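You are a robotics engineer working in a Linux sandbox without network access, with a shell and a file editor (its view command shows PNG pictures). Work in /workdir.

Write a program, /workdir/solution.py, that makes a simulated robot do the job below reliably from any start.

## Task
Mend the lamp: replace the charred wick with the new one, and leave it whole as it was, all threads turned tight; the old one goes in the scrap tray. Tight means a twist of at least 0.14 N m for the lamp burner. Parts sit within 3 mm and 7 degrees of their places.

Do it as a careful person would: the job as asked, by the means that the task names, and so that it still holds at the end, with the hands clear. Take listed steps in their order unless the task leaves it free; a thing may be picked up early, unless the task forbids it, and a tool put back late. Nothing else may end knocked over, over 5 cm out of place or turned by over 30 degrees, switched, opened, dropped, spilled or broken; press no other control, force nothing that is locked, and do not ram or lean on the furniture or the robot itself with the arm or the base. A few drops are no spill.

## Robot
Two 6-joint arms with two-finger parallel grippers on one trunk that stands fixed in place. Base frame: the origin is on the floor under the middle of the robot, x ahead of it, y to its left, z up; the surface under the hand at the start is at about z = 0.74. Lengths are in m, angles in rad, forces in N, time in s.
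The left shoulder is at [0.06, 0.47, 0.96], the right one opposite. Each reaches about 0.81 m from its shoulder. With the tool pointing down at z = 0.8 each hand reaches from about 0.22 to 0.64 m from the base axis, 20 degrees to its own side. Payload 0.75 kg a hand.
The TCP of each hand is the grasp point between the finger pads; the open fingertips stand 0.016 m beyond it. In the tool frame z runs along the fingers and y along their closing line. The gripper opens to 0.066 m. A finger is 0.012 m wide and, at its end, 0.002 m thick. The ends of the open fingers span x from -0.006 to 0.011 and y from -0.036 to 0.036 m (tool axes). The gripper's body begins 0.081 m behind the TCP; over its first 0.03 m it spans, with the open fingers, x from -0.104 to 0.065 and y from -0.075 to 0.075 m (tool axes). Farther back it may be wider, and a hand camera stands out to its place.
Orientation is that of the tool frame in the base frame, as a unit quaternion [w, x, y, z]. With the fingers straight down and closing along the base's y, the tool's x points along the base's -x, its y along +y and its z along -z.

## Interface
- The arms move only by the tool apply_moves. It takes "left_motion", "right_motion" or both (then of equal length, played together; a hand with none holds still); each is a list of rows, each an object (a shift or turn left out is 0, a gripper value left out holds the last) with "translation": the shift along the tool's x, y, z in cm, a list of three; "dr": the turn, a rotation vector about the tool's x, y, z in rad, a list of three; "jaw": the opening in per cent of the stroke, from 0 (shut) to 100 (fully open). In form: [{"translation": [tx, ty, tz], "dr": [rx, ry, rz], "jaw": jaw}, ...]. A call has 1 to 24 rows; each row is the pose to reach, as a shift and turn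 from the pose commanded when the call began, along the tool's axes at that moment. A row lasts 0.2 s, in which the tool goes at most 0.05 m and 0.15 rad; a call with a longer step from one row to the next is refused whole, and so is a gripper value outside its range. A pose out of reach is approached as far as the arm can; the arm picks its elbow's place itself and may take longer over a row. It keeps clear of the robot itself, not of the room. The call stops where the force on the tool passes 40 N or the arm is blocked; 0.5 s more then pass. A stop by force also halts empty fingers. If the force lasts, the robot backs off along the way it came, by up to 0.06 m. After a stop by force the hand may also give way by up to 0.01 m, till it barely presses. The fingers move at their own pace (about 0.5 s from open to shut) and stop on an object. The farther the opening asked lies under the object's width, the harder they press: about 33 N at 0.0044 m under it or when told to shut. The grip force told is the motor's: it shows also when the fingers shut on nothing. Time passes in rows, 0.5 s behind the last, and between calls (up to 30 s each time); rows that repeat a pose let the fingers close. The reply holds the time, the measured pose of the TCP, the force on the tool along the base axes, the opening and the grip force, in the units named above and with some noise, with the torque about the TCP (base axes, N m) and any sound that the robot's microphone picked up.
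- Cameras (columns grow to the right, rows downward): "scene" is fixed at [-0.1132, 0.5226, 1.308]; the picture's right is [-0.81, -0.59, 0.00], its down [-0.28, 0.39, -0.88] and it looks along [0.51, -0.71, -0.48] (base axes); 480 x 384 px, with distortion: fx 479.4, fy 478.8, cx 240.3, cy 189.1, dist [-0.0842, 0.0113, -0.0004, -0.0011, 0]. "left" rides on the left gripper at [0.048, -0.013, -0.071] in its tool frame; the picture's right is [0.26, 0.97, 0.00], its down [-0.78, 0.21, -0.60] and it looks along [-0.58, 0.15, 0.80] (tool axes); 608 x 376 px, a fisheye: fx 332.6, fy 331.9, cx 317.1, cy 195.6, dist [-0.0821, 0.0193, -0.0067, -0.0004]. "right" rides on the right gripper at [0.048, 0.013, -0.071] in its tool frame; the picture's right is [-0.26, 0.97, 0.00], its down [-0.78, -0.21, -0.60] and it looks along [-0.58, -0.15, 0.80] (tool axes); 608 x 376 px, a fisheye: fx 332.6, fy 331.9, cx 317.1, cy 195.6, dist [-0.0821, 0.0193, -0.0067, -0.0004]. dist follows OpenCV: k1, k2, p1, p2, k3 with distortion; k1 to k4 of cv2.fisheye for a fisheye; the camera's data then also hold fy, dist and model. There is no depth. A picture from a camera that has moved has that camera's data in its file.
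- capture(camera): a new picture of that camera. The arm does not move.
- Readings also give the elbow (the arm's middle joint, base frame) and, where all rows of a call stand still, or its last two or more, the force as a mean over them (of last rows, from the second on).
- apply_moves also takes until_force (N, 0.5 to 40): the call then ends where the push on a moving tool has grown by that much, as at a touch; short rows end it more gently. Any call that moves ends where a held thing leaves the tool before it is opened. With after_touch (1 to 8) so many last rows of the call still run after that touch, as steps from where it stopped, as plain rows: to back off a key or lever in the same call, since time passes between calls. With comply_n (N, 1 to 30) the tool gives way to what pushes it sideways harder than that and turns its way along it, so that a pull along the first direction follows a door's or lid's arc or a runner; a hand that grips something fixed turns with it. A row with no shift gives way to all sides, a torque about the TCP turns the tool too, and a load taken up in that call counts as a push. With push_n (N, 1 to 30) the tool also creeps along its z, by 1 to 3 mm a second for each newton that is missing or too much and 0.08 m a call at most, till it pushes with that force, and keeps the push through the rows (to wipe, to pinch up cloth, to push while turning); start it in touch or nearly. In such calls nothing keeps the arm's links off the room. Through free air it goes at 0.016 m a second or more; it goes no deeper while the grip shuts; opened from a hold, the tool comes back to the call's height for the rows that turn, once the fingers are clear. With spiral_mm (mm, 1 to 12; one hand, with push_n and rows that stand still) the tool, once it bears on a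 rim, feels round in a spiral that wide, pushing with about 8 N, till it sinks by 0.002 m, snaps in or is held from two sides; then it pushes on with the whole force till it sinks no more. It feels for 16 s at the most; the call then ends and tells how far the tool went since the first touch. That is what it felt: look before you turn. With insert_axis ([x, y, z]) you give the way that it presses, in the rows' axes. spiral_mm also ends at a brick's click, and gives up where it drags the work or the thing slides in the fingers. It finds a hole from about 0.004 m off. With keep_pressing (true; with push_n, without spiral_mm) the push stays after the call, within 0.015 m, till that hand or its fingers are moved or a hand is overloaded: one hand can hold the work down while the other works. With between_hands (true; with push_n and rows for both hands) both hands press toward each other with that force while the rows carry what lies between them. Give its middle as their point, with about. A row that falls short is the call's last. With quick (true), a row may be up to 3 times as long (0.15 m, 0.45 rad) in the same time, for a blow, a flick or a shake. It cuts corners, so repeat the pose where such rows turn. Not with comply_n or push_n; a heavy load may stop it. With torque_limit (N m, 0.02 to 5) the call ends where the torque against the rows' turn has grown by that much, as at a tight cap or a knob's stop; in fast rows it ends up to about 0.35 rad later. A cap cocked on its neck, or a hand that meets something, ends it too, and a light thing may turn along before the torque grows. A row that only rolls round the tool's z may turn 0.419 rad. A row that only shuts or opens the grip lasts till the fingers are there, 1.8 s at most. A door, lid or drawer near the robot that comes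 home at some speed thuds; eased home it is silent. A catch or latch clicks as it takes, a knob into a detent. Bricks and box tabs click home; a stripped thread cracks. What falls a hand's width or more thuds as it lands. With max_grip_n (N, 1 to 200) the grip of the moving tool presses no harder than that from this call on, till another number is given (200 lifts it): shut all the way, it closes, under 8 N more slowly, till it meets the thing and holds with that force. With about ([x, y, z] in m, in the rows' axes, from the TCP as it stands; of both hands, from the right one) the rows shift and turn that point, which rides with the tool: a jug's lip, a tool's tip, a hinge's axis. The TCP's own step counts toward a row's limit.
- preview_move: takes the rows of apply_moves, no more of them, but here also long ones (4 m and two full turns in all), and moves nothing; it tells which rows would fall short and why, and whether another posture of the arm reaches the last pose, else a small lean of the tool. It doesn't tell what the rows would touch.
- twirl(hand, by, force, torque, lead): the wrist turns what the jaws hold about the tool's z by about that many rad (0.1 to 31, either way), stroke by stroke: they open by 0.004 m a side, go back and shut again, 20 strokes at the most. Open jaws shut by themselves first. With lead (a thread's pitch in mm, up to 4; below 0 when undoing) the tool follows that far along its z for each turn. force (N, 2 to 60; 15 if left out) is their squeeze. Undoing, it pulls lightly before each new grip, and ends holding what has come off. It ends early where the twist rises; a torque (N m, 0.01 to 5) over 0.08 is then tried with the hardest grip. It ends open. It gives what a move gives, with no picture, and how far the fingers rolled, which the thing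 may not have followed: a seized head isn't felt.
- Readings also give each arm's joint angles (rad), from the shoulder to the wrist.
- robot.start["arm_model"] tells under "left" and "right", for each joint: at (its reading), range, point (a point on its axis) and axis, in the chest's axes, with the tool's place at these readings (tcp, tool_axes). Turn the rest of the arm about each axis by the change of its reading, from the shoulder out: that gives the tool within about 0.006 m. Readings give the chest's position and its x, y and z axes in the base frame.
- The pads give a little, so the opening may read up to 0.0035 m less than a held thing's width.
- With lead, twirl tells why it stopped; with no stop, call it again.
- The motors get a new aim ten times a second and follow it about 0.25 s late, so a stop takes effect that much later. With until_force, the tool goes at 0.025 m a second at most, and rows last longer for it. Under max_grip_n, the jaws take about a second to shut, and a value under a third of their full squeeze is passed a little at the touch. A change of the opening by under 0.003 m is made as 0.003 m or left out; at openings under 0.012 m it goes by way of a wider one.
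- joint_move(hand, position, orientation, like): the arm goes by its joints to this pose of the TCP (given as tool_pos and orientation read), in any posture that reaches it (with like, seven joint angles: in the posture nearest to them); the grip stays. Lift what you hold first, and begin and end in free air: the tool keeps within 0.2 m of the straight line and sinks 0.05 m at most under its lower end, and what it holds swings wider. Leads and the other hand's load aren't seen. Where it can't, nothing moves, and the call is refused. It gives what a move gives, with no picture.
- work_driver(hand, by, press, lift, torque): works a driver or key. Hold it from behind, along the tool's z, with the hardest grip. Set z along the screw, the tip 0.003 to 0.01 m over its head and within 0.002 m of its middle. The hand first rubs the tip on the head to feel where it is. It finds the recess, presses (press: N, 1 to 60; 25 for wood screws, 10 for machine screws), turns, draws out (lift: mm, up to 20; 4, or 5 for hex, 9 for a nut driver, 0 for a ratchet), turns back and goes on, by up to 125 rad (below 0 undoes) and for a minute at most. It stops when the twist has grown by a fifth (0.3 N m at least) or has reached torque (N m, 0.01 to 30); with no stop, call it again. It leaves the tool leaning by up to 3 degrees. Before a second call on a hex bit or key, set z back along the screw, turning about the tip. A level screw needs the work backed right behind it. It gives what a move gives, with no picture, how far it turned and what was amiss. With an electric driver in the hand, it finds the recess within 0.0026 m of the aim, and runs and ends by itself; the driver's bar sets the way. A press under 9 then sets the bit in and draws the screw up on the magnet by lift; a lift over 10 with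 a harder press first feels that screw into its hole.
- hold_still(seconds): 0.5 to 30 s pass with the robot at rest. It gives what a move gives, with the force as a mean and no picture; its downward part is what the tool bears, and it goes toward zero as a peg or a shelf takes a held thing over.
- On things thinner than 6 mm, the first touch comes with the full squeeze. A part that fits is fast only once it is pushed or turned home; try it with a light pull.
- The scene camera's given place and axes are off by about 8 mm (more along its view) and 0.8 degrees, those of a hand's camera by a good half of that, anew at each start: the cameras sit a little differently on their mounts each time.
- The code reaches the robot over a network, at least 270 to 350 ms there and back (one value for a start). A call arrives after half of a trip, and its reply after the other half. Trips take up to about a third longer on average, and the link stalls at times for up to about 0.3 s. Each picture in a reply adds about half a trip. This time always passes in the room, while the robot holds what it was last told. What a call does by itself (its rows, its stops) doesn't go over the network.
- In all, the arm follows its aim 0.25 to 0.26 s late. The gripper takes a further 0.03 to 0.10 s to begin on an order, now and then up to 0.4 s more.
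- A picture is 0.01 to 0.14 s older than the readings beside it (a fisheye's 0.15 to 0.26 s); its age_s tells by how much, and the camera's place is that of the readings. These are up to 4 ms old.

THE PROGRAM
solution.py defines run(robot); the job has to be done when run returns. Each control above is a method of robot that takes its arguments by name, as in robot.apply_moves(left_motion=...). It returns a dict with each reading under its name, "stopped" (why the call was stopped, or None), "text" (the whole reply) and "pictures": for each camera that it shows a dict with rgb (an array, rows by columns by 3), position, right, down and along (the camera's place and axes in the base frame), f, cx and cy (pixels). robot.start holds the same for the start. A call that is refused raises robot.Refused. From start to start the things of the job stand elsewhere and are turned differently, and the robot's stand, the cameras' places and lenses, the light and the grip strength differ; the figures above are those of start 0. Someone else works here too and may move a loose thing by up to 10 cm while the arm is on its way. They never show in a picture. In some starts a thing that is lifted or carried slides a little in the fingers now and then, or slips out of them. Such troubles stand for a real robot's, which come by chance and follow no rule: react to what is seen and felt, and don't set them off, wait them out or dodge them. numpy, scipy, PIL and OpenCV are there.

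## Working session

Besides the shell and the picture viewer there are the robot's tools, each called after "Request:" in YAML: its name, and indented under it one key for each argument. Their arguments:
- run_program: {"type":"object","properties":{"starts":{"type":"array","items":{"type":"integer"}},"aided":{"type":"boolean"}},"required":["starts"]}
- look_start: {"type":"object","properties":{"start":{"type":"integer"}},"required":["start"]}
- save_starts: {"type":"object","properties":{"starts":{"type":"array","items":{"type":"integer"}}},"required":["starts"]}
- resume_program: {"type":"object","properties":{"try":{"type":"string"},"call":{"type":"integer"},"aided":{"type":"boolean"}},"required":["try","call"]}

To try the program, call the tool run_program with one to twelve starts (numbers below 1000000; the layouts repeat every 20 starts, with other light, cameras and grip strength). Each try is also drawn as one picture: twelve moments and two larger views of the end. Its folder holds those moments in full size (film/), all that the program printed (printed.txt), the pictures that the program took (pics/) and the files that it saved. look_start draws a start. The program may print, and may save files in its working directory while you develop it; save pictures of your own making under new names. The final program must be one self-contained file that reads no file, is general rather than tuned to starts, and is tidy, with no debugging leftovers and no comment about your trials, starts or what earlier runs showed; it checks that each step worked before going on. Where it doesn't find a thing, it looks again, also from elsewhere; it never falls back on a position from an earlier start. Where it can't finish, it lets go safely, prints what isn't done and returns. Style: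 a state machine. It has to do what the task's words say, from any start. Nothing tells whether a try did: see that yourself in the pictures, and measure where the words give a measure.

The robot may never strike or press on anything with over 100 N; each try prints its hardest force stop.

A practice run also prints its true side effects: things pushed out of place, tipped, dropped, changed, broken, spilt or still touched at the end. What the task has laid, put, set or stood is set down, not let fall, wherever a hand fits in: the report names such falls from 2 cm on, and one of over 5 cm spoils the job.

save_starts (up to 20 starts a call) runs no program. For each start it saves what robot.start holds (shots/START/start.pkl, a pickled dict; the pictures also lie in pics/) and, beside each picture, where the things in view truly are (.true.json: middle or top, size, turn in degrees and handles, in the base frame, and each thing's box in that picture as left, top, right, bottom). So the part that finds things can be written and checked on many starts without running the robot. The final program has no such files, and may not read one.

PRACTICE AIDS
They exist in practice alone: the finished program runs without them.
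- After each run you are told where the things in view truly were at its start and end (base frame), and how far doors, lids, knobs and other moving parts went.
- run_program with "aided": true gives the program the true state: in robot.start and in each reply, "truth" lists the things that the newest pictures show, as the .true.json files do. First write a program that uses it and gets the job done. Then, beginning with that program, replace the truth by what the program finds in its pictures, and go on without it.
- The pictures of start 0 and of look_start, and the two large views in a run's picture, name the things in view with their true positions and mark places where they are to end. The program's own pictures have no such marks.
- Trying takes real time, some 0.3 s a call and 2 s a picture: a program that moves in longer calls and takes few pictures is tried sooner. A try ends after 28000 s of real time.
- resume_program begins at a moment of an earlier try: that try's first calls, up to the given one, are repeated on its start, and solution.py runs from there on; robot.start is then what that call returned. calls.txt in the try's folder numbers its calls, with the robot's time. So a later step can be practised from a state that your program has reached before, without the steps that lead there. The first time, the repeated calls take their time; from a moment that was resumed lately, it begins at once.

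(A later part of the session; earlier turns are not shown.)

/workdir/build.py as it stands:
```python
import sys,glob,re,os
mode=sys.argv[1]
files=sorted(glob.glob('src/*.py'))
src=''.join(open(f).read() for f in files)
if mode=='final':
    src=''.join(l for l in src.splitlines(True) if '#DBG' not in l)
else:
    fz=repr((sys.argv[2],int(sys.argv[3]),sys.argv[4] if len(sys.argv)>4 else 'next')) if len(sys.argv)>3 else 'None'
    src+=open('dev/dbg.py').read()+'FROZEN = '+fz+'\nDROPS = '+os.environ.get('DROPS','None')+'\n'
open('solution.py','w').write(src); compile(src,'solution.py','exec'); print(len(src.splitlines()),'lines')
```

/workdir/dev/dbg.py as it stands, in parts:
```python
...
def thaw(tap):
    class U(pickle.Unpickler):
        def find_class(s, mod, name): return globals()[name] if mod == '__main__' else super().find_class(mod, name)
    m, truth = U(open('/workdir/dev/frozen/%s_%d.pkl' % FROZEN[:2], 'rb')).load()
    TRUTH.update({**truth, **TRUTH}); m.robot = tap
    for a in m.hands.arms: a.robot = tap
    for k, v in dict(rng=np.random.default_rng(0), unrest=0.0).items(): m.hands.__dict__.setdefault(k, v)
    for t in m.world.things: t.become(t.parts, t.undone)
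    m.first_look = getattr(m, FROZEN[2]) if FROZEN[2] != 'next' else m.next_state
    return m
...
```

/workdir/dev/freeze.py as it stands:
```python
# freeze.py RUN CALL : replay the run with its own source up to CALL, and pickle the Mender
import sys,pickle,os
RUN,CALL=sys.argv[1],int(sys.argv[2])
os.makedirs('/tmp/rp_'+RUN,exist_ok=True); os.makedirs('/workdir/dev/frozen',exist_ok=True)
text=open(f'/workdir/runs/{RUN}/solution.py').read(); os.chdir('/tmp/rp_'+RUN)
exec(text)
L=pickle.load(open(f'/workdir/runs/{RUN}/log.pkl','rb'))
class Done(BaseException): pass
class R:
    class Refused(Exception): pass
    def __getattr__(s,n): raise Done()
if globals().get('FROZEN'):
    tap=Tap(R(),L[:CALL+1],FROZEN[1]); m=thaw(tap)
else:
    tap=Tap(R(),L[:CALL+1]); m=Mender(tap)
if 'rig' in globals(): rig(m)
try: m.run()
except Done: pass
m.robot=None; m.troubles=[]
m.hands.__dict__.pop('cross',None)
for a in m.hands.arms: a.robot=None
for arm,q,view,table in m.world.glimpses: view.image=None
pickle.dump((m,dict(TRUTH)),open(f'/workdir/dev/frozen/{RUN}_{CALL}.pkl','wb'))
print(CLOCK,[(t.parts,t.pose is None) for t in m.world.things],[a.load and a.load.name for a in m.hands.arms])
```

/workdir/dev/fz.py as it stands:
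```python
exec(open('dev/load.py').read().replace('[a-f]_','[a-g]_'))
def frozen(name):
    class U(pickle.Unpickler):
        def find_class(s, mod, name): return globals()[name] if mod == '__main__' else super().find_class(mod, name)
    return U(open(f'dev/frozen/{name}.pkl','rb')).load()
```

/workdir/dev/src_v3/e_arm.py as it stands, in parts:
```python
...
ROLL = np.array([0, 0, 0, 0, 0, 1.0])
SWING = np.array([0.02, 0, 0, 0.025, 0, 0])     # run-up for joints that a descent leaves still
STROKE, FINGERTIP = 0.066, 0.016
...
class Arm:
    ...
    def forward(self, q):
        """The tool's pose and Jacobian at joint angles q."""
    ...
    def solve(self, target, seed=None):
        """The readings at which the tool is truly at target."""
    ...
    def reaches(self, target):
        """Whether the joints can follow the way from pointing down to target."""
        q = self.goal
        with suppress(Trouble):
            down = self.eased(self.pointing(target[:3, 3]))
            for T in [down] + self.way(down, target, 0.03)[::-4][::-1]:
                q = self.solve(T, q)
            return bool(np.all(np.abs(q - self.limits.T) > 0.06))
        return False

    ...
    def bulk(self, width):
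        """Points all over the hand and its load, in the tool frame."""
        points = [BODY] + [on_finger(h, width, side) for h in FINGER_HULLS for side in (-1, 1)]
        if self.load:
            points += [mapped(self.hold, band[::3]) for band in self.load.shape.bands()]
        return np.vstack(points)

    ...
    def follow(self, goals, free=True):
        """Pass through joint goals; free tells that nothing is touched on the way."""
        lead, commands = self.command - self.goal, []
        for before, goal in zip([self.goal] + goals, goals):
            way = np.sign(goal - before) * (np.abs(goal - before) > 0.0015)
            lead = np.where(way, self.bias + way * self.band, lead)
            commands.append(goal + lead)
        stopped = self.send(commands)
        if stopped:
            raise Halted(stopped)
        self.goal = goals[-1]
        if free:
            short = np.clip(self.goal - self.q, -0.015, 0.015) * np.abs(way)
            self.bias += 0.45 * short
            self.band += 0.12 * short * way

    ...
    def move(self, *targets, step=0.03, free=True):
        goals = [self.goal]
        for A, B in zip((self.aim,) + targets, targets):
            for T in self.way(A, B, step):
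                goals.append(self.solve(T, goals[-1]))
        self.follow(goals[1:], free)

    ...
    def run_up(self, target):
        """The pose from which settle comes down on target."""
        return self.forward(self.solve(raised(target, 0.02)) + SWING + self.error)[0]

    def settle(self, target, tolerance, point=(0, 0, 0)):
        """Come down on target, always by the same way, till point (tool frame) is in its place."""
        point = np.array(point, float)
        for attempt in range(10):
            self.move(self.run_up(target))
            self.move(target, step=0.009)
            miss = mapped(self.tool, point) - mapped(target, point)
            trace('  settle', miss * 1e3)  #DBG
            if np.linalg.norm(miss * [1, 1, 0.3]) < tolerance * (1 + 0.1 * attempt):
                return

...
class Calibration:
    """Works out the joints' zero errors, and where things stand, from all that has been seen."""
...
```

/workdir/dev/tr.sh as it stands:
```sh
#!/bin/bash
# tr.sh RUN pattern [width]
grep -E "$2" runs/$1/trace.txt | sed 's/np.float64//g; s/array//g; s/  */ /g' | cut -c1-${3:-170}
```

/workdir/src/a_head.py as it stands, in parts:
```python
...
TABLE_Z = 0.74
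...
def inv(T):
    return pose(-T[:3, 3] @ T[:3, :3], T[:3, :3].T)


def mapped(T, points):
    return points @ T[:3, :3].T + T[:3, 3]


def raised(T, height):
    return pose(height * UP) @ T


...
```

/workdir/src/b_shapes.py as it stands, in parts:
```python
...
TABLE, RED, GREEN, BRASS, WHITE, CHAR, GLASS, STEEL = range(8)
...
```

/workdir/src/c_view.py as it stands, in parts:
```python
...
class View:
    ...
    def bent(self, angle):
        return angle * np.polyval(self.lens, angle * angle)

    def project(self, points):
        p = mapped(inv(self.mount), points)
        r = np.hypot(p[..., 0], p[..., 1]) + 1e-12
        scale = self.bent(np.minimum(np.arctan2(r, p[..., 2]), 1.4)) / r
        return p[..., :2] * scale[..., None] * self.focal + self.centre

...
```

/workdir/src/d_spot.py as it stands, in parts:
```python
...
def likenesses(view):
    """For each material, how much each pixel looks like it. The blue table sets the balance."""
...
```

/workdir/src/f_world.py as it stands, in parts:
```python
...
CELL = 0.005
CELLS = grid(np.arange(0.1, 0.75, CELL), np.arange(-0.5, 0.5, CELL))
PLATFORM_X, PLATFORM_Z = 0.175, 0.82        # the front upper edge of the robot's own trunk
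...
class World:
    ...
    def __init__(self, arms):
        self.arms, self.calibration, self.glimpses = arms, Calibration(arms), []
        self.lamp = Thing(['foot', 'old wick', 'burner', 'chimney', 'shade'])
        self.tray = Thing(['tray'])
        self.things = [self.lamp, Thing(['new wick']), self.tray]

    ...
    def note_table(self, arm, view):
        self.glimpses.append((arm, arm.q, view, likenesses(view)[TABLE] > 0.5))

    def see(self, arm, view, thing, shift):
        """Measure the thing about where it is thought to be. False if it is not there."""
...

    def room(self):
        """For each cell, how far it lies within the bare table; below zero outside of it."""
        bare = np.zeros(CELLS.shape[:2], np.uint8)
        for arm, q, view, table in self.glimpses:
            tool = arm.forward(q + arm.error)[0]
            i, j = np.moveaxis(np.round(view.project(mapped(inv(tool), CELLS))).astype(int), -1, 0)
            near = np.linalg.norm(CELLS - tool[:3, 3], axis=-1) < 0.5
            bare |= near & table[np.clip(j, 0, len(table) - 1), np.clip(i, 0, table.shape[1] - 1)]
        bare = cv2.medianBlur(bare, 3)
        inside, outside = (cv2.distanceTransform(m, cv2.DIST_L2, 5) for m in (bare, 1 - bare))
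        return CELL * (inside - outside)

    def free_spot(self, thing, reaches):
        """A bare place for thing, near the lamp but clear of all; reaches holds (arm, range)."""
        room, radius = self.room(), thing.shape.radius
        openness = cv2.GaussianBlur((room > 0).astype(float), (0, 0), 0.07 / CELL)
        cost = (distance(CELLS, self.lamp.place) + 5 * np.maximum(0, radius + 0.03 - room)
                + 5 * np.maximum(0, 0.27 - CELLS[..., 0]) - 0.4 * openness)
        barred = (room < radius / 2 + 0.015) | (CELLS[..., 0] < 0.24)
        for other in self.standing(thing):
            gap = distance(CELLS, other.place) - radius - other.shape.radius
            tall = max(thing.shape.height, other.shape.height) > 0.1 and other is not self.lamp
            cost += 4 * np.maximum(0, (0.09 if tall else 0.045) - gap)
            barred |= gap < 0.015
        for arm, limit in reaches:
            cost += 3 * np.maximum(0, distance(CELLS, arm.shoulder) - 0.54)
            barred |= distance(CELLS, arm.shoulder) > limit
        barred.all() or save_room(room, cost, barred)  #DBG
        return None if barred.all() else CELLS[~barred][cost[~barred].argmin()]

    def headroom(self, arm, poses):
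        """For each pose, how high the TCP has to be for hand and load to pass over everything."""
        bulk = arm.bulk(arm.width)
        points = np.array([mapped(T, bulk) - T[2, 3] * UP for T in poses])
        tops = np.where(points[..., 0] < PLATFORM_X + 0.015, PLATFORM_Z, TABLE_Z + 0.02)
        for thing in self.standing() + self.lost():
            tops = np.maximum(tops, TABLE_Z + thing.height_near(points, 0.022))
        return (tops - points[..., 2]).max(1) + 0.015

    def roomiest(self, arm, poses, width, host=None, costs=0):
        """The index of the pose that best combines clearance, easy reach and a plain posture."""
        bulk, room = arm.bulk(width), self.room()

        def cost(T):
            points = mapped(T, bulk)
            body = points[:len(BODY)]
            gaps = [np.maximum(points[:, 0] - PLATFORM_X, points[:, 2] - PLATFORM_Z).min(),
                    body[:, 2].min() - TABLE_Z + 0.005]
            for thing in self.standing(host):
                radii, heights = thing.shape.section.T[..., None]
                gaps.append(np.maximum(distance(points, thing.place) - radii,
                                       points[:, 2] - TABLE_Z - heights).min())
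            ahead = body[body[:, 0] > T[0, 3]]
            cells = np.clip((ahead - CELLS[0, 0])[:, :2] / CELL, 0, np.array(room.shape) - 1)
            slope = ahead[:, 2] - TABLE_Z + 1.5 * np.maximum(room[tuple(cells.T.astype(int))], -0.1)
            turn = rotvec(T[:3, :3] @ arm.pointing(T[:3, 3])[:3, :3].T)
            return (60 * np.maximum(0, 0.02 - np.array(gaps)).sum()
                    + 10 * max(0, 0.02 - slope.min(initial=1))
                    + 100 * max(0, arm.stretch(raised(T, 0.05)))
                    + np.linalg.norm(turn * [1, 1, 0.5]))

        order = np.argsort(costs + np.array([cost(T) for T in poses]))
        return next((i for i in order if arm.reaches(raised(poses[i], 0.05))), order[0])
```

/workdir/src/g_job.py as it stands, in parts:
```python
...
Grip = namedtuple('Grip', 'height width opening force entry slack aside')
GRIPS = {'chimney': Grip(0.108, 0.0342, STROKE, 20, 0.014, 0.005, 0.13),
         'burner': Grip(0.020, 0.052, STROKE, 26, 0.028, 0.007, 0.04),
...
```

```bash
cd /workdir && cat > dev/ed.py <<'EOF'
def sub(path, pairs):
    s=open(path).read()
    for a,b in pairs:
        assert s.count(a)==1,(path,a,s.count(a))
        s=s.replace(a,b)
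    open(path,'w').write(s)
def between(path,a,b,new):
    s=open(path).read(); assert s.count(a)==1,(a,s.count(a)); i=s.index(a); j=s.index(b,i+1)
    open(path,'w').write(s[:i]+new+s[j:])
EOF
python3 - <<'EOF'
exec(open('dev/ed.py').read())
sub('src/e_arm.py',[
("SWING = np.array([0.02, 0, 0, 0.025, 0, 0])     # run-up for joints that a descent leaves still",
 "SWING = np.array([0.02, -0.015, -0.015, 0.025, 0, 0])   # run-up of joints that a descent leaves still"),
('''        """Whether the joints can follow the way from pointing down to target."""''',
 '''        """Whether the joints can go from pointing down to target, the wrist staying bent."""'''),
('''            return bool(np.all(np.abs(q - self.limits.T) > 0.06))
''','''            return q[4] > 0.2 and np.abs(q - self.limits.T).min() > 0.06
'''),
('''        lead, commands = self.command - self.goal, []
        for before, goal in zip([self.goal] + goals, goals):
            way = np.sign(goal - before) * (np.abs(goal - before) > 0.0015)
            lead = np.where(way, self.bias + way * self.band, lead)
            commands.append(goal + lead)
''','''        lead, way, commands = self.command - self.goal, np.zeros(6), []
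        for before, goal in zip([self.goal] + goals, goals):
            way = np.where(np.abs(goal - before) > 0.0015, np.sign(goal - before), way)
            commands.append(goal + np.where(way, self.bias + way * self.band, lead))
'''),
('''        return self.forward(self.solve(raised(target, 0.02)) + SWING + self.error)[0]
''','''        q = self.solve(raised(target, 0.024))
        still = np.abs(q - self.solve(target, q)) < 0.01
        return self.forward(q + still * SWING + self.error)[0]
'''),
('''            self.move(target, step=0.009)
            miss = mapped(self.tool''','''            self.move(raised(target, 0.008), target, step=0.009)
            miss = mapped(self.tool'''),
])
sub('src/g_job.py',[("STROKE, 20, 0.014, 0.005, 0.13)","STROKE, 20, 0.018, 0.005, 0.13)")])
between('src/f_world.py','    def room(self):','    def free_spot','''    def map_room(self):
        """For each cell, how far it lies within the bare table; below zero outside of it."""
        bare = np.zeros(CELLS.shape[:2], np.uint8)
        for arm, q, view, table in self.glimpses:
            tool = arm.forward(q + arm.error)[0]
            i, j = np.moveaxis(np.round(view.project(mapped(inv(tool), CELLS))).astype(int), -1, 0)
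            near = np.linalg.norm(CELLS - tool[:3, 3], axis=-1) < 0.5
            bare |= near & table[np.clip(j, 0, len(table) - 1), np.clip(i, 0, table.shape[1] - 1)]
        bare = cv2.medianBlur(bare, 3)
        inside, outside = (cv2.distanceTransform(m, cv2.DIST_L2, 5) for m in (bare, 1 - bare))
        self.room = CELL * (inside - outside)

    def clutter(self, points):
        """How high other things, such as a propped-up leaflet, may reach at the points."""
        cells = np.clip((points - CELLS[0, 0])[..., :2] / CELL, 0, np.array(self.room.shape) - 1)
        room = self.room[tuple(np.moveaxis(cells.astype(int), -1, 0))]
        return TABLE_Z + np.minimum(-1.5 * room, 0.22)

''')
sub('src/f_world.py',[
('''        self.glimpses.append((arm, arm.q, view, likenesses(view)[TABLE] > 0.5))
''','''        self.glimpses.append((arm, arm.q, view, likenesses(view)[TABLE] > 0.5))
        self.map_room()
'''),
('''        self.arms, self.calibration, self.glimpses = arms, Calibration(arms), []
''','''        self.arms, self.calibration = arms, Calibration(arms)
        self.glimpses, self.room = [], None
'''),
("        room, radius = self.room(), thing.shape.radius\n","        room, radius = self.room, thing.shape.radius\n"),
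('''        tops = np.where(points[..., 0] < PLATFORM_X + 0.015, PLATFORM_Z, TABLE_Z + 0.02)
''','''        tops = np.where(points[..., 0] < PLATFORM_X + 0.015, PLATFORM_Z,
                        np.maximum(TABLE_Z + 0.02, self.clutter(points)))
'''),
("        bulk, room = arm.bulk(width), self.room()\n","        bulk = arm.bulk(width)\n"),
('''            cells = np.clip((ahead - CELLS[0, 0])[:, :2] / CELL, 0, np.array(room.shape) - 1)
            slope = ahead[:, 2] - TABLE_Z + 1.5 * np.maximum(room[tuple(cells.T.astype(int))], -0.1)
''',''),
("10 * max(0, 0.02 - slope.min(initial=1))","10 * (self.clutter(ahead) + 0.02 - ahead[:, 2]).max(initial=0)"),
])
s=open('dev/dbg.py').read()
s=s.replace("    for t in m.world.things: t.become","    m.world.map_room()\n    for t in m.world.things: t.become")
open('dev/dbg.py','w').write(s)
EOF
python3 dev/freeze.py 020_start30 151 | tail -1; python3 build.py dev 020_start30 151; python3 - <<'EOF'
exec(open('dev/fz.py').read())
m,T=frozen('020_start30_151'); w=m.world; w.map_room()
h=w.clutter(CELLS)-TABLE_Z
im=cv2.applyColorMap(np.clip(h/0.22*255,0,255).astype(np.uint8),cv2.COLORMAP_JET); im[h<=0]=(90,90,90)
cv2.imwrite('view/a.png',cv2.resize(im[::-1,::-1],None,fx=4,fy=4,interpolation=cv2.INTER_NEAREST))
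EOF
```

```text
[280.7, 151, 0] [(['foot', 'old wick'], False), (['new wick'], False), (['tray'], False), (['chimney', 'shade'], False), (['burner'], False)] [None, None]
1840 lines
```

View /workdir/view/a.png

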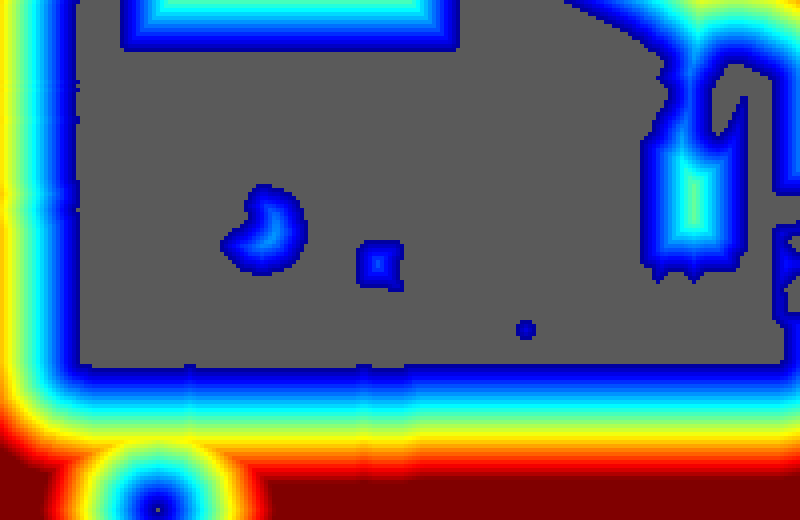

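Request:
resume_program:
  try: "020_start30"
  call: 151
  aided: true

```text
start 30: the program ran to its end; ended at 830 s after 330 calls; force stops 0; side effects: none; picture: runs/021_start30/film.png
truly, at the start (base frame, m): new wick middle [0.334, -0.157, 0.756], turned 79.0 degrees; lamp chimney middle [0.46, 0.17, 0.872], turned -90.0 degrees; lamp shade middle [0.46, 0.17, 0.88], turned -90.0 degrees; lamp burner middle [0.46, 0.17, 0.81], turned -90.0 degrees; lamp scrap top [0.415, 0.024, 0.744], turned 83.0 degrees; scrap tray middle [0.415, 0.024, 0.751], turned 83.0 degrees; paraffin lamp foot middle [0.46, 0.17, 0.786], turned -90.0 degrees; mould side middle [0.49, -0.319, 0.773], turned 180.0 degrees; mould side middle [0.49, -0.363, 0.773], turned 180.0 degrees; long divider middle [0.49, -0.409, 0.77], turned 0.0 degrees
truly, at the end (base frame, m): new wick middle [0.46, 0.171, 0.818], turned 44.0 degrees; lamp chimney middle [0.46, 0.171, 0.872], turned -88.0 degrees; lamp shade middle [0.46, 0.171, 0.88], turned -88.0 degrees; lamp burner middle [0.46, 0.17, 0.811], turned 22.0 degrees; charred wick middle [0.415, 0.026, 0.76], turned -96.0 degrees; lamp scrap top [0.415, 0.023, 0.744], turned 84.0 degrees; mould side middle [0.49, -0.363, 0.773], turned 180.0 degrees; long divider middle [0.49, -0.409, 0.77], turned 0.0 degrees; mould side middle [0.49, -0.319, 0.773], turned 180.0 degrees; clamping frame middle [0.402, -0.58, 0.757], turned -90.0 degrees; paraffin lamp foot middle [0.46, 0.17, 0.786], turned -90.0 degrees; mould base middle [0.57, -0.58, 0.748], turned -90.0 degrees
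The lamp is mended.
```

```bash
cd /workdir && dev/tr.sh 021_start30 '.' 170 | grep -v "spotted\|settle\|lower\| turn \|seen . foot" | sed 's/foot \[4.*//' | head -75; dev/tr.sh 021_start30 'settle' | wc -l
```

```text
151 281 STATE next_state
151 281 STATE stand_up
155 287 seen l burner 0.355 296 moved [0.47 0.17] res [0. 0. 0.] [ 0.08 -0.35] err [-0.11 -0.55] mark None
156 289 pick burner left pitch, yaw [0.75 0.4 ] of [-0.75 -1.6 ]
160 295 seen l burner 0.254 303 moved [1.29 2.05] res [0. 0. 0.] [0.72 0.04] err [1.18 1.5 ] mark None
160 295 hover miss [-0.16 -3.04 -0.27] [-0.04 0.43 0.26]
163 298 seen l burner 0.267 311 moved [-0.07 0.11] res [0. 0. 0.] [0.82 0.01] err [1.11 1.61] mark None
163 298 hover miss [-0.83 -1.82 -1.11] [-0. 0.05 0.27]
166 304 closed burner 0.051 [ 2.42 -2.14 0.64] [ 2.58 -1.62 0.68] lift -0.3 
167 306 lifted burner 
168 306 in hand burner 0.308 1 [-10.01 0.22 -8.29] [40.46 -1.06] moved [ 0.17 -1.68 -1.45] w 0.051
168 306 put down burner [0.4 0.28 0.74] yaw 1.6
170 312 in hand burner 0.374 1 [-10.06 0.11 -9.01] [39.41 -0.34] moved [-0.06 -0.11 -0.72] w 0.051
177 322 STATE search
184 348 seen l burner 0.391 292 moved [-0.17 1.97] res [ 0.67 -0.26 -0.59] [-1.17 0.48] err [-1.09 -1.78] mark 6
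184 348 STATE scrap_old_wick
188 363 pick old wick left pitch, yaw [0. 0.] of [ 0. -1.6]
200 380 hover miss [-0.66 -0.36 0.43] [-0.16 -0.03 0.17]
203 385 closed old wick 0.02 [-0.9 0.72 -0.18] [-0.34 -0.04 -0.5 ] lift 0.1 
205 386 in hand old wick 0.383 1 [-0.01 0.06 25.44] [-0.31 -0.04] moved [ 0.14 -0.16 -0.06] w 0.02
205 386 left behind 0.525 [ 0.1 0.24 -0.49]
206 389 lifted old wick 
207 389 in hand old wick 0.433 1 [-0.03 0.06 25.46] [-0.31 -0.04] moved [-0.02 -0.01 0.02] w 0.02
211 398 in hand old wick 0.562 1 [ 0.06 0.05 25.67] [-0.36 -0.07] moved [ 0.09 -0. 0.21] w 0.02
211 398 seen l tray 0.826 114 moved [-0.48 0.16] res [ 0.74 0.1 -2.3 ] [0.37 0.1 ] err [-0.85 -0.36] mark 1
217 408 in hand old wick 0.543 1 [ 0.05 0.02 25.68] [-0.39 -0.03] moved [-0.01 -0.03 0.02] w 0.02
217 408 seen l tray 0.831 111 moved [-0.29 -0.1 ] res [ 0.21 -0.01 -1.13] [0.06 0.04] err [-1.14 -0.45] mark 1
217 408 hover miss [ 0.58 -0.79 1.48] [ 0.32 0.14 -0.69]
225 417 seen l old wick 0.583 226 moved [-0.76 0.22] res [ 0.15 -0.02 -0.74] [-0.01 -0.28] err [-1.73 0.21] mark 8
225 417 scrapped 
228 422 seen l tray 0.81 116 moved [-0.01 -0.11] res [ 0.04 -0.56 -2.17] [0.5 0.21] err [-1.15 0.44] mark 1
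228 422 STATE fit_new_wick
234 436 seen r new wick 0.597 177 moved [-0.64 0.27] res [-0.09 -0.18 0.09] [0.19 0.3 ] err [ 0.35 -1.51] mark 2
234 436 pick new wick right pitch, yaw [0.25 0. ] of [ 0.25 -1.6 ]
242 448 seen r new wick 0.592 259 moved [0.23 0.46] res [-0.08 -0.14 0.32] [-0.06 0.05] err [ 0.58 -1.06] mark 2
242 448 hover miss [ 0.43 0.83 -0.69] [-0.04 -0.07 -0.47]
245 453 closed new wick 0.02 [ 0.38 -0.63 -0.64] [ 0.14 -0.3 -0.72] lift -0.6 
246 455 lifted new wick 
247 455 in hand new wick 0.446 1 [ 4.19 -0. 24.17] [-14.08 0.05] moved [ 0.15 -0.22 -0.63] w 0.02
247 455 put down new wick [0.33 0. 0.74] yaw -0.4
249 459 in hand new wick 0.531 1 [ 4.19 -0.01 24.18] [-14.07 0.05] moved [-0. -0.01 0.01] w 0.02
257 469 seen r new wick 0.611 247 moved [-0.49 -0.07] res [-0.01 -0.03 0.1 ] [-0.11 0.04] err [ 0.25 -0.99] mark 9
263 485 seen l new wick 0.635 196 moved [-1.01 1.58] res [ 0.04 0.1 -0.16] [ 0.01 -0.28] err [-0.76 0.59] mark 9
263 485 pick new wick left pitch, yaw [0. 0.8] of [ 0. -1.6]
267 492 seen l new wick 0.626 239 moved [ 0.21 -0.52] res [0.04 0.15 0.12] [-0.05 -0.27] err [-0.55 0.07] mark 9
267 492 hover miss [-0.79 0.36 -0.88] [-0.24 0.1 0.09]
270 497 closed new wick 0.02 [ 0.78 -0.31 -1.53] [ 1.66 0.59 -2.11] lift 0.3 
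271 498 lifted new wick 
272 498 in hand new wick 0.472 1 [ 2.47 -0.03 23.89] [-0.17 -0.13] moved [0.96 1.04 0.01] w 0.02
275 506 in hand new wick 0.374 1 [ 2.46 0.06 24.05] [-0.28 -0.22] moved [-0.01 0.09 0.16] w 0.02
287 523 in hand new wick 0.373 1 [ 2.44 0.05 24.13] [-0.35 -0.16] moved [-0.02 -0.01 0.08] w 0.02
287 523 hover miss [ 0.55 0. -0.37] [-0.18 0.07 0.8 ]
287 523 insert new wick yaw 0.0 
298 536 seating new wick 0.501 0.493 [-0.15 0.48 0.51] 0.296 
298 536 STATE fit_burner
302 542 seen l burner 0.419 427 moved [-1.38 1.06] res [-0.1 0.26 0.13] [-0.02 -0.22] err [-2.47 -0.72] mark 6
302 542 pick burner left pitch, yaw [0.05 0. ] of [ 0. -1.6]
312 556 seen l burner 0.385 528 moved [ 0.68 -0.25] res [0.15 0.04 0.38] [-0.08 0.02] err [-1.79 -0.97] mark 6
312 556 hover miss [-1.19 -0.25 0.08] [ 0.14 -0.22 1.07]
315 560 seen l burner 0.377 536 moved [ 0.03 -0.05] res [-0.03 -0.02 0.18] [-0.08 0.01] err [-1.76 -1.02] mark 6
315 560 hover miss [ 0.07 -0.45 -0.95] [-0.25 -0.1 0.93]
318 564 closed burner 0.05 [ 0.27 0.54 -0.91] [-0.28 1.32 -1.01] lift -0.2 
319 566 lifted burner 
320 566 in hand burner 0.336 1 [ 0.01 0.02 26.72] [-2.37 0.16] moved [-0.03 1.28 -0.28] w 0.05
323 574 in hand burner 0.323 1 [-0.09 0.04 26.75] [-2.21 0.14] moved [-0.1 0.02 0.02] w 0.05
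335 591 in hand burner 0.311 1 [ 0.13 0.04 26.56] [-2.42 0.11] moved [ 0.21 0. -0.19] w 0.05
335 591 hover miss [-0.62 0.59 -1.04] [ 0.1 -0.26 -0.25]
348 609 in hand burner 0.327 1 [ 0.15 -0.07 27.41] [-4.08 0.17] moved [ 0.02 -0.11 0.85] w 0.05
348 609 hover miss [-0.01 -0.47 -1.45] [-1.04 -1.3 -0.13]
348 609 insert burner yaw 0.0 
358 621 seating burner 0.354 0.506 [ 0.1 -0.29 -0.29] 0.059 
358 621 STATE tighten_burner
363 630 idle twist 0.035
371 640 hover miss [ 1.31 0.07 -0.3 ] [-0.07 -0.19 -0.14]
378 650 hover miss [-0.45 0.01 -0.08] [-0.03 0.22 0.16]
47
```

View /workdir/runs/021_start30/film.png

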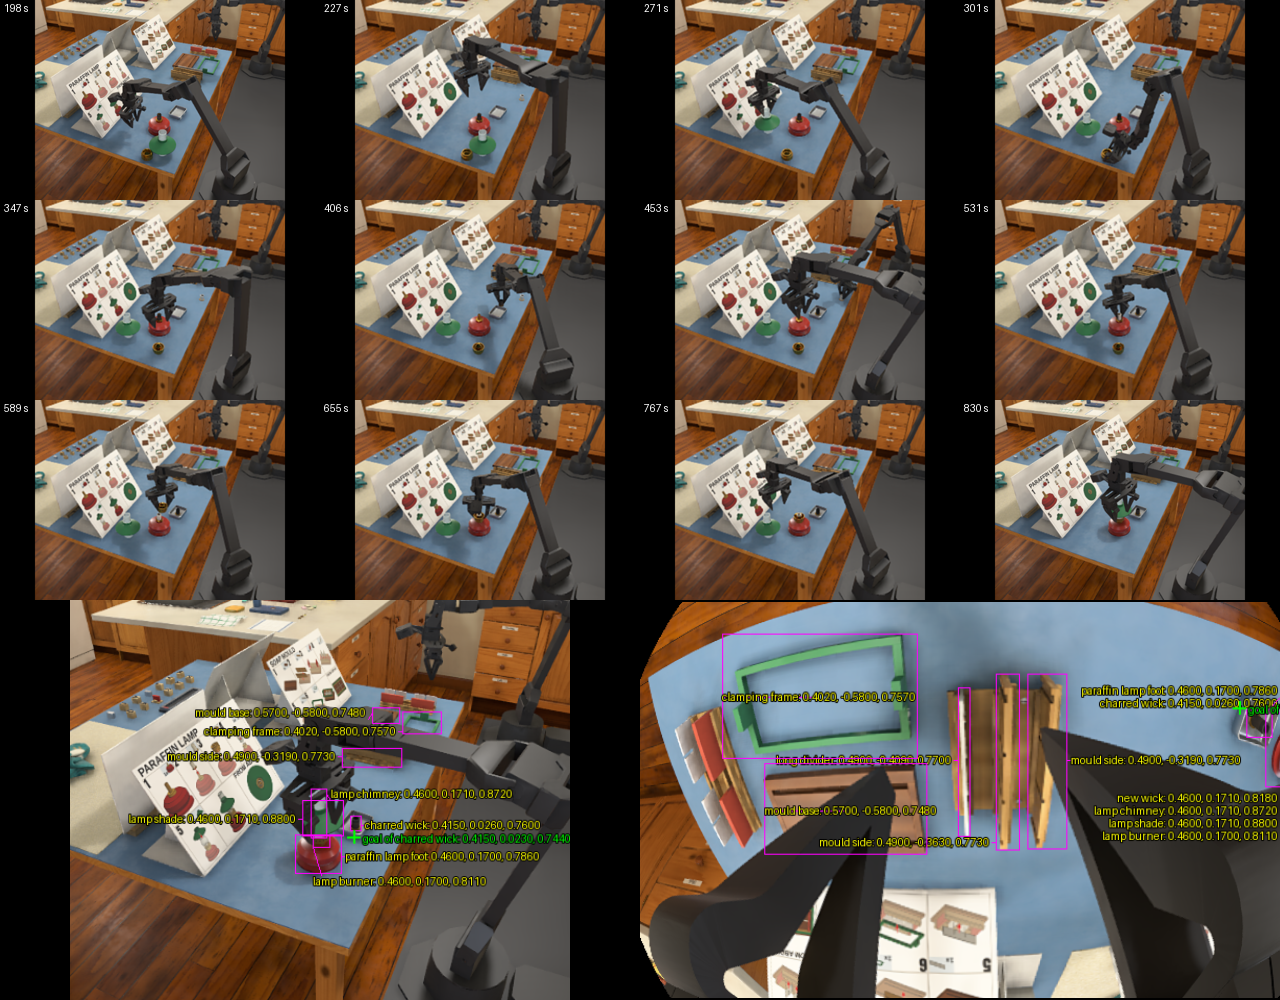

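```bash
cd /workdir && wc -l src/*.py && cat build.py && cat src/a_head.py src/b_shapes.py
```

```text
   97 src/a_head.py
  161 src/b_shapes.py
  213 src/c_view.py
   88 src/d_spot.py
  318 src/e_arm.py
  261 src/f_world.py
  619 src/g_job.py
 1757 total
import sys,glob,re,os
mode=sys.argv[1]
files=sorted(glob.glob('src/*.py'))
src=''.join(open(f).read() for f in files)
if mode=='final':
    src=''.join(l for l in src.splitlines(True) if '#DBG' not in l)
else:
    fz=repr((sys.argv[2],int(sys.argv[3]),sys.argv[4] if len(sys.argv)>4 else 'next')) if len(sys.argv)>3 else 'None'
    src+=open('dev/dbg.py').read()+'FROZEN = '+fz+'\nDROPS = '+os.environ.get('DROPS','None')+'\n'
open('solution.py','w').write(src); compile(src,'solution.py','exec'); print(len(src.splitlines()),'lines')
"""Mend the paraffin lamp: old wick out and into the scrap tray, new wick in, all put back.

The program is a state machine (class Mender). It sees with the two hand cameras: a thing is
first spotted by its colours and then measured by fitting its outline to the picture's edges.
Each camera is calibrated on its own fingers, and the joints' zero errors are worked out from
the things seen standing on the table. Lengths are in m unless marked mm; a pose is a 4 x 4
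matrix, and a part's z is its axis, with the origin in its underside.
"""
from collections import namedtuple
from contextlib import suppress

import cv2
import numpy as np
from scipy.ndimage import gaussian_filter1d, maximum_filter1d
from scipy.spatial import ConvexHull
from scipy.spatial.transform import Rotation

TABLE_Z = 0.74
UP = np.array([0.0, 0.0, 1.0])
TURN = 2 * np.pi


class Trouble(Exception):
    """A step did not work as planned."""


# ---------------------------------------------------------------- geometry

def unit(v):
    return v / (np.linalg.norm(v, axis=-1, keepdims=True) + 1e-12)


def distance(points, place):
    """Distance as seen from above."""
    return np.linalg.norm(points[..., :2] - place[:2], axis=-1)


def rot(vector):
    return cv2.Rodrigues(np.asarray(vector, float))[0]


def rotvec(matrix):
    return Rotation.from_matrix(matrix).as_rotvec()


def pose(place=(0, 0, 0), axes=np.eye(3)):
    T = np.eye(4)
    T[:3, :3], T[:3, 3] = axes, place
    return T


def true_axes(columns):
    u, _, v = np.linalg.svd(np.array(columns, float).T)
    return u @ v


def inv(T):
    return pose(-T[:3, 3] @ T[:3, :3], T[:3, :3].T)


def mapped(T, points):
    return points @ T[:3, :3].T + T[:3, 3]


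def raised(T, height):
    return pose(height * UP) @ T


def spun(T, turn):
    """T turned about the vertical through its own origin."""
    return pose(T[:3, 3], rot(turn * UP) @ T[:3, :3])


def nudged(T, change):
    """T shifted by change[:3] and turned about its own origin by change[3:]."""
    return pose(T[:3, 3] + change[:3], rot(change[3:]) @ T[:3, :3])


def change_between(A, B):
    return np.r_[B[:3, 3] - A[:3, 3], rotvec(B[:3, :3] @ A[:3, :3].T)]


def turn_onto(a, b):
    """The smallest turn that takes direction a to direction b."""
    normal = np.cross(a, b)
    return rot(unit(normal) * np.arctan2(np.linalg.norm(normal), a @ b))


def lean(T):
    return np.arccos(np.clip(T[2, 2], -1, 1))


def doubt(point, shift, tilt):
    """Covariance of a pose at point that may be shifted, and tilted about the frame's origin."""
    spread = np.diag(np.r_[np.broadcast_to(shift, 3), np.broadcast_to(tilt, 3)])
    spread[:3, 3:] = np.cross(spread[3:, 3:], point).T
    return spread @ spread.T


# ---------------------------------------------------------------- the things' shapes

TABLE, RED, GREEN, BRASS, WHITE, CHAR, GLASS, STEEL = range(8)
COLOURS = np.array([(115, 135, 165), (170, 50, 45), (60, 130, 70), (150, 105, 30),
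                    (220, 215, 205), (45, 40, 40), (180, 180, 175), (180, 180, 180)])


def wick_profile(cloth):
    return [(7.4, 0, BRASS, 0), (14, 0, BRASS, 1), (14, 3.1, BRASS, 1), (10.5, 3.1, cloth, 1),
            (10.5, 31, cloth, 1), (9.6, 32, cloth, 0), (7.4, 32, cloth, 1), (7.4, 0, cloth, 0)]


# Corners of each part's section: radius and height in mm, the material from there on, and
# whether the corner shows as an edge.
PROFILES = {
    'foot': [(0, 0, RED, 0), (56, 0, RED, 1), (56, 5.8, RED, 1), (44.3, 11.9, RED, 0),
             (52, 21.9, RED, 1), (52, 37.9, RED, 1), (42, 49, RED, 1), (16.9, 53.4, BRASS, 0),
             (16.9, 60.8, BRASS, 1), (15.4, 62, BRASS, 0), (6.6, 62, BRASS, 0),
             (6.6, 92, BRASS, 1), (5.4, 92, BRASS, 1), (5.4, 62, BRASS, 0), (0, 62, BRASS, 0)],
    'old wick': wick_profile(CHAR),
    'new wick': wick_profile(WHITE),
    'burner': [(17.5, 0, BRASS, 0), (21, 0, BRASS, 1), (21, 11.9, BRASS, 0), (26, 11.9, BRASS, 1),
               (26, 29.1, BRASS, 1), (25, 29.1, BRASS, 0), (22.8, 27, BRASS, 1),
               (22.8, 15, BRASS, 0), (13, 15, BRASS, 0), (13, 33, BRASS, 1), (11.1, 33, BRASS, 1),
               (11.1, 11.8, BRASS, 1), (17.5, 11, BRASS, 0), (17.5, 0, BRASS, 0)],
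    'chimney': [(19, 0, GLASS, 0), (22, 0, GLASS, 1), (22, 20, GLASS, 0), (29, 42, GLASS, 0),
                (29, 46, GLASS, 1), (17.3, 74, GLASS, 0), (22, 74, GLASS, 0), (22, 75.3, GLASS, 1),
                (17.1, 75.3, GLASS, 1), (17.1, 126, GLASS, 1), (14.5, 126, GLASS, 1),
                (14.5, 0, GLASS, 0)],
    'shade': [(57, 0, GREEN, 0), (59, 0, GREEN, 1), (59, 2.65, GREEN, 1), (20.9, 30.2, GREEN, 1),
              (20.9, 42, GREEN, 1), (17.9, 42, GREEN, 1), (17.9, 28.3, GREEN, 1),
              (57, 0, GREEN, 0)],
}
# Height of each part's underside over the table in the whole lamp.
SEATS = {'foot': 0.0, 'old wick': 0.062, 'new wick': 0.062, 'burner': 0.054, 'chimney': 0.069,
         'shade': 0.119}
THREAD, LEAD = 2 * TURN, 0.002 / TURN       # the burner's thread: its angle, and its rise per rad


def middle_of(shape, T):
    return mapped(T, shape.height / 2 * UP)


class Round:
    """Turned parts, put together as in the lamp, with the burner undone by so many rad.

    The parts in among hide them and form their background, but add nothing to the outline.
    """
    sure = 0.2                      # support of a fit from which on the shape counts as seen

    def __init__(self, parts, undone=0.0, among=()):
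        rows = []
        self.seats = {part: seat - SEATS[parts[0]] + (part == 'burner') * LEAD * undone
                      for part, seat in SEATS.items()}
        for part in [*parts, *among]:
            corners = np.array(PROFILES[part])[:, :2] / 1000 + (0, self.seats[part])
            for a, b, (_, _, material, sharp) in zip(corners, corners[1:], PROFILES[part]):
                rows.append((a, b, material, sharp, part in parts))
        self.start, self.end, self.material, self.sharp, self.own = map(np.array, zip(*rows))
        self.along = unit(self.end - self.start)
        self.normal = self.along[:, ::-1] * [1, -1]
        self.level = (self.normal * self.start).sum(1)
        self.low = np.minimum(self.start, self.end) - 1e-6
        self.high = np.maximum(self.start, self.end) + 1e-6
        self.radius, self.height = self.high.max(0)
        self.section = np.vstack([self.start, (self.start + self.end) / 2])

    def stances(self, toppled):
        """Poses in which the shape rests on the origin, in a list for each way that it can."""
        ways, middle = [[pose()]], self.height / 2
        corners = np.vstack([self.start, self.start * [-1, 1]]) - (0, middle)
        hull = ConvexHull(corners)
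        for (nr, nz, depth), ends in zip(hull.equations, corners[hull.simplices]):
            along = ends @ (-nz, nr)
            if toppled and nr > -1e-6 and nz > -0.99 and along.min() < 0.004 > -along.max():
                T = pose(-depth * UP, rot([0, np.arctan2(nr, -nz), 0]))
                turns = np.arange(12 if nr > 0.01 else 1) * TURN / 12
                ways.append([spun(T, turn) @ pose(-middle * UP) for turn in turns])
        return ways

    def span(self, T):
        """The heights of the shape's lowest and highest point at pose T."""
        r, z = self.section.T * [[np.sin(lean(T))], [np.cos(lean(T))]]
        return T[2, 3] + (z - r).min(), T[2, 3] + (z + r).max()

    def cast(self, eye, rays):
        """How far each ray goes till it meets the shape, and the material there."""
        nr, nz = self.normal.T
        k, dz = self.level - nz * eye[2], rays[:, 2:] * nz
        a = nr ** 2 * (rays[:, :2] ** 2).sum(1)[:, None] - dz ** 2
        b = nr ** 2 * (rays[:, :2] @ eye[:2])[:, None] + k * dz
        c = nr ** 2 * (eye[:2] @ eye[:2]) - k ** 2
        square = np.where(np.abs(nr) < 1e-6, 0, b * b - a * c)
        root, a = np.sqrt(np.maximum(square, 0)), np.where(np.abs(a) < 1e-12, 1e-12, a)
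        reach = np.full(a.shape, np.inf)
        for t in ((-b - root) / a, (-b + root) / a):
            z = eye[2] + t * rays[:, 2:]
            r = np.hypot(eye[0] + t * rays[:, :1], eye[1] + t * rays[:, 1:2])
            hit = ((square >= 0) & (t > 0) & (z >= self.low[:, 1]) & (z <= self.high[:, 1])
                   & (r >= self.low[:, 0]) & (r <= self.high[:, 0]))
            reach = np.minimum(reach, np.where(hit, t, np.inf))
        nearest = reach.min(1)
        return nearest, np.where(np.isfinite(nearest), self.material[reach.argmin(1)], TABLE)

    def outline(self, eye, step):
        """Points and tangents of the rims and silhouette lines that can be seen from eye."""
        marks = []
        for i in np.flatnonzero(self.sharp * self.own):
            count = max(16, int(TURN * self.start[i, 0] / step))
            marks += [(i, 0, TURN * k / count, 1) for k in range(count)]
        off_axis, bearing = np.hypot(eye[0], eye[1]), np.arctan2(eye[1], eye[0])
        for i, (nr, nz) in enumerate(self.normal):
            k = self.level[i] - nz * eye[2]
            if self.own[i] and nr > 0.05 and abs(k) < nr * off_axis:
                half = np.arccos(k / (nr * off_axis))
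                length = np.linalg.norm(self.end[i] - self.start[i])
                count = int(length * off_axis / np.linalg.norm(eye) / step)
                marks += [(i, (j + 0.5) / count, bearing + side * half, 0)
                          for j in range(count) for side in (-1, 1)]
        i, share, angle, rim = np.array(marks).T
        i, rim = i.astype(int), rim[:, None] > 0
        section = self.start[i] + share[:, None] * (self.end - self.start)[i]
        out = np.stack([np.cos(angle), np.sin(angle), 0 * angle], 1)
        points = section[:, :1] * out + section[:, 1:] * UP
        slope = self.along[i, :1] * out + self.along[i, 1:] * UP
        sight = points + np.where(rim, 0, 1e-4) * out - eye
        seen = self.cast(eye, unit(sight))[0] > np.linalg.norm(sight, axis=1) - 4e-4
        return points[seen], np.where(rim, np.cross(UP, out), slope)[seen]

    def bands(self):
        """For each stretch of the section, points on the two circles that bound it."""
        angle = np.linspace(0, TURN, 36, endpoint=False)
        ring = np.stack([np.cos(angle), np.sin(angle), 0 * angle], 1)
        return [np.vstack([r * ring + z * UP for r, z in ends])
                for ends in zip(self.start, self.end)]


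class Tray:
    """The scrap tray. Its walls mirror the table, so it shows only as its opening."""
    half, corner = np.array([0.045, 0.035]), 0.008
    radius, height, floor, sure = 0.055, 0.022, 0.004, 0.35
    section = np.array([(radius, height)])

    def stances(self, toppled):
        return [[spun(pose(), turn) for turn in np.arange(8) * np.pi / 8]]

    def cast(self, eye, rays):
        reach = (self.height - eye[2]) / rays[:, 2]
        hit = (reach > 0) & (np.abs(eye[:2] + reach[:, None] * rays[:, :2]) < self.half).all(1)
        return np.where(hit, reach, np.inf), np.where(hit, STEEL, TABLE)

    def outline(self, eye, step):
        points, tangents = [], []
        for (along, out), (length, width) in zip((np.eye(3)[:2], np.eye(3)[1::-1]),
                                                 (self.half, self.half[::-1])):
            for x in np.arange(self.corner - length, length - self.corner, step):
                points += [x * along + side * width * out + self.height * UP for side in (-1, 1)]
                tangents += [along, along]
        return np.array(points), np.array(tangents)
```

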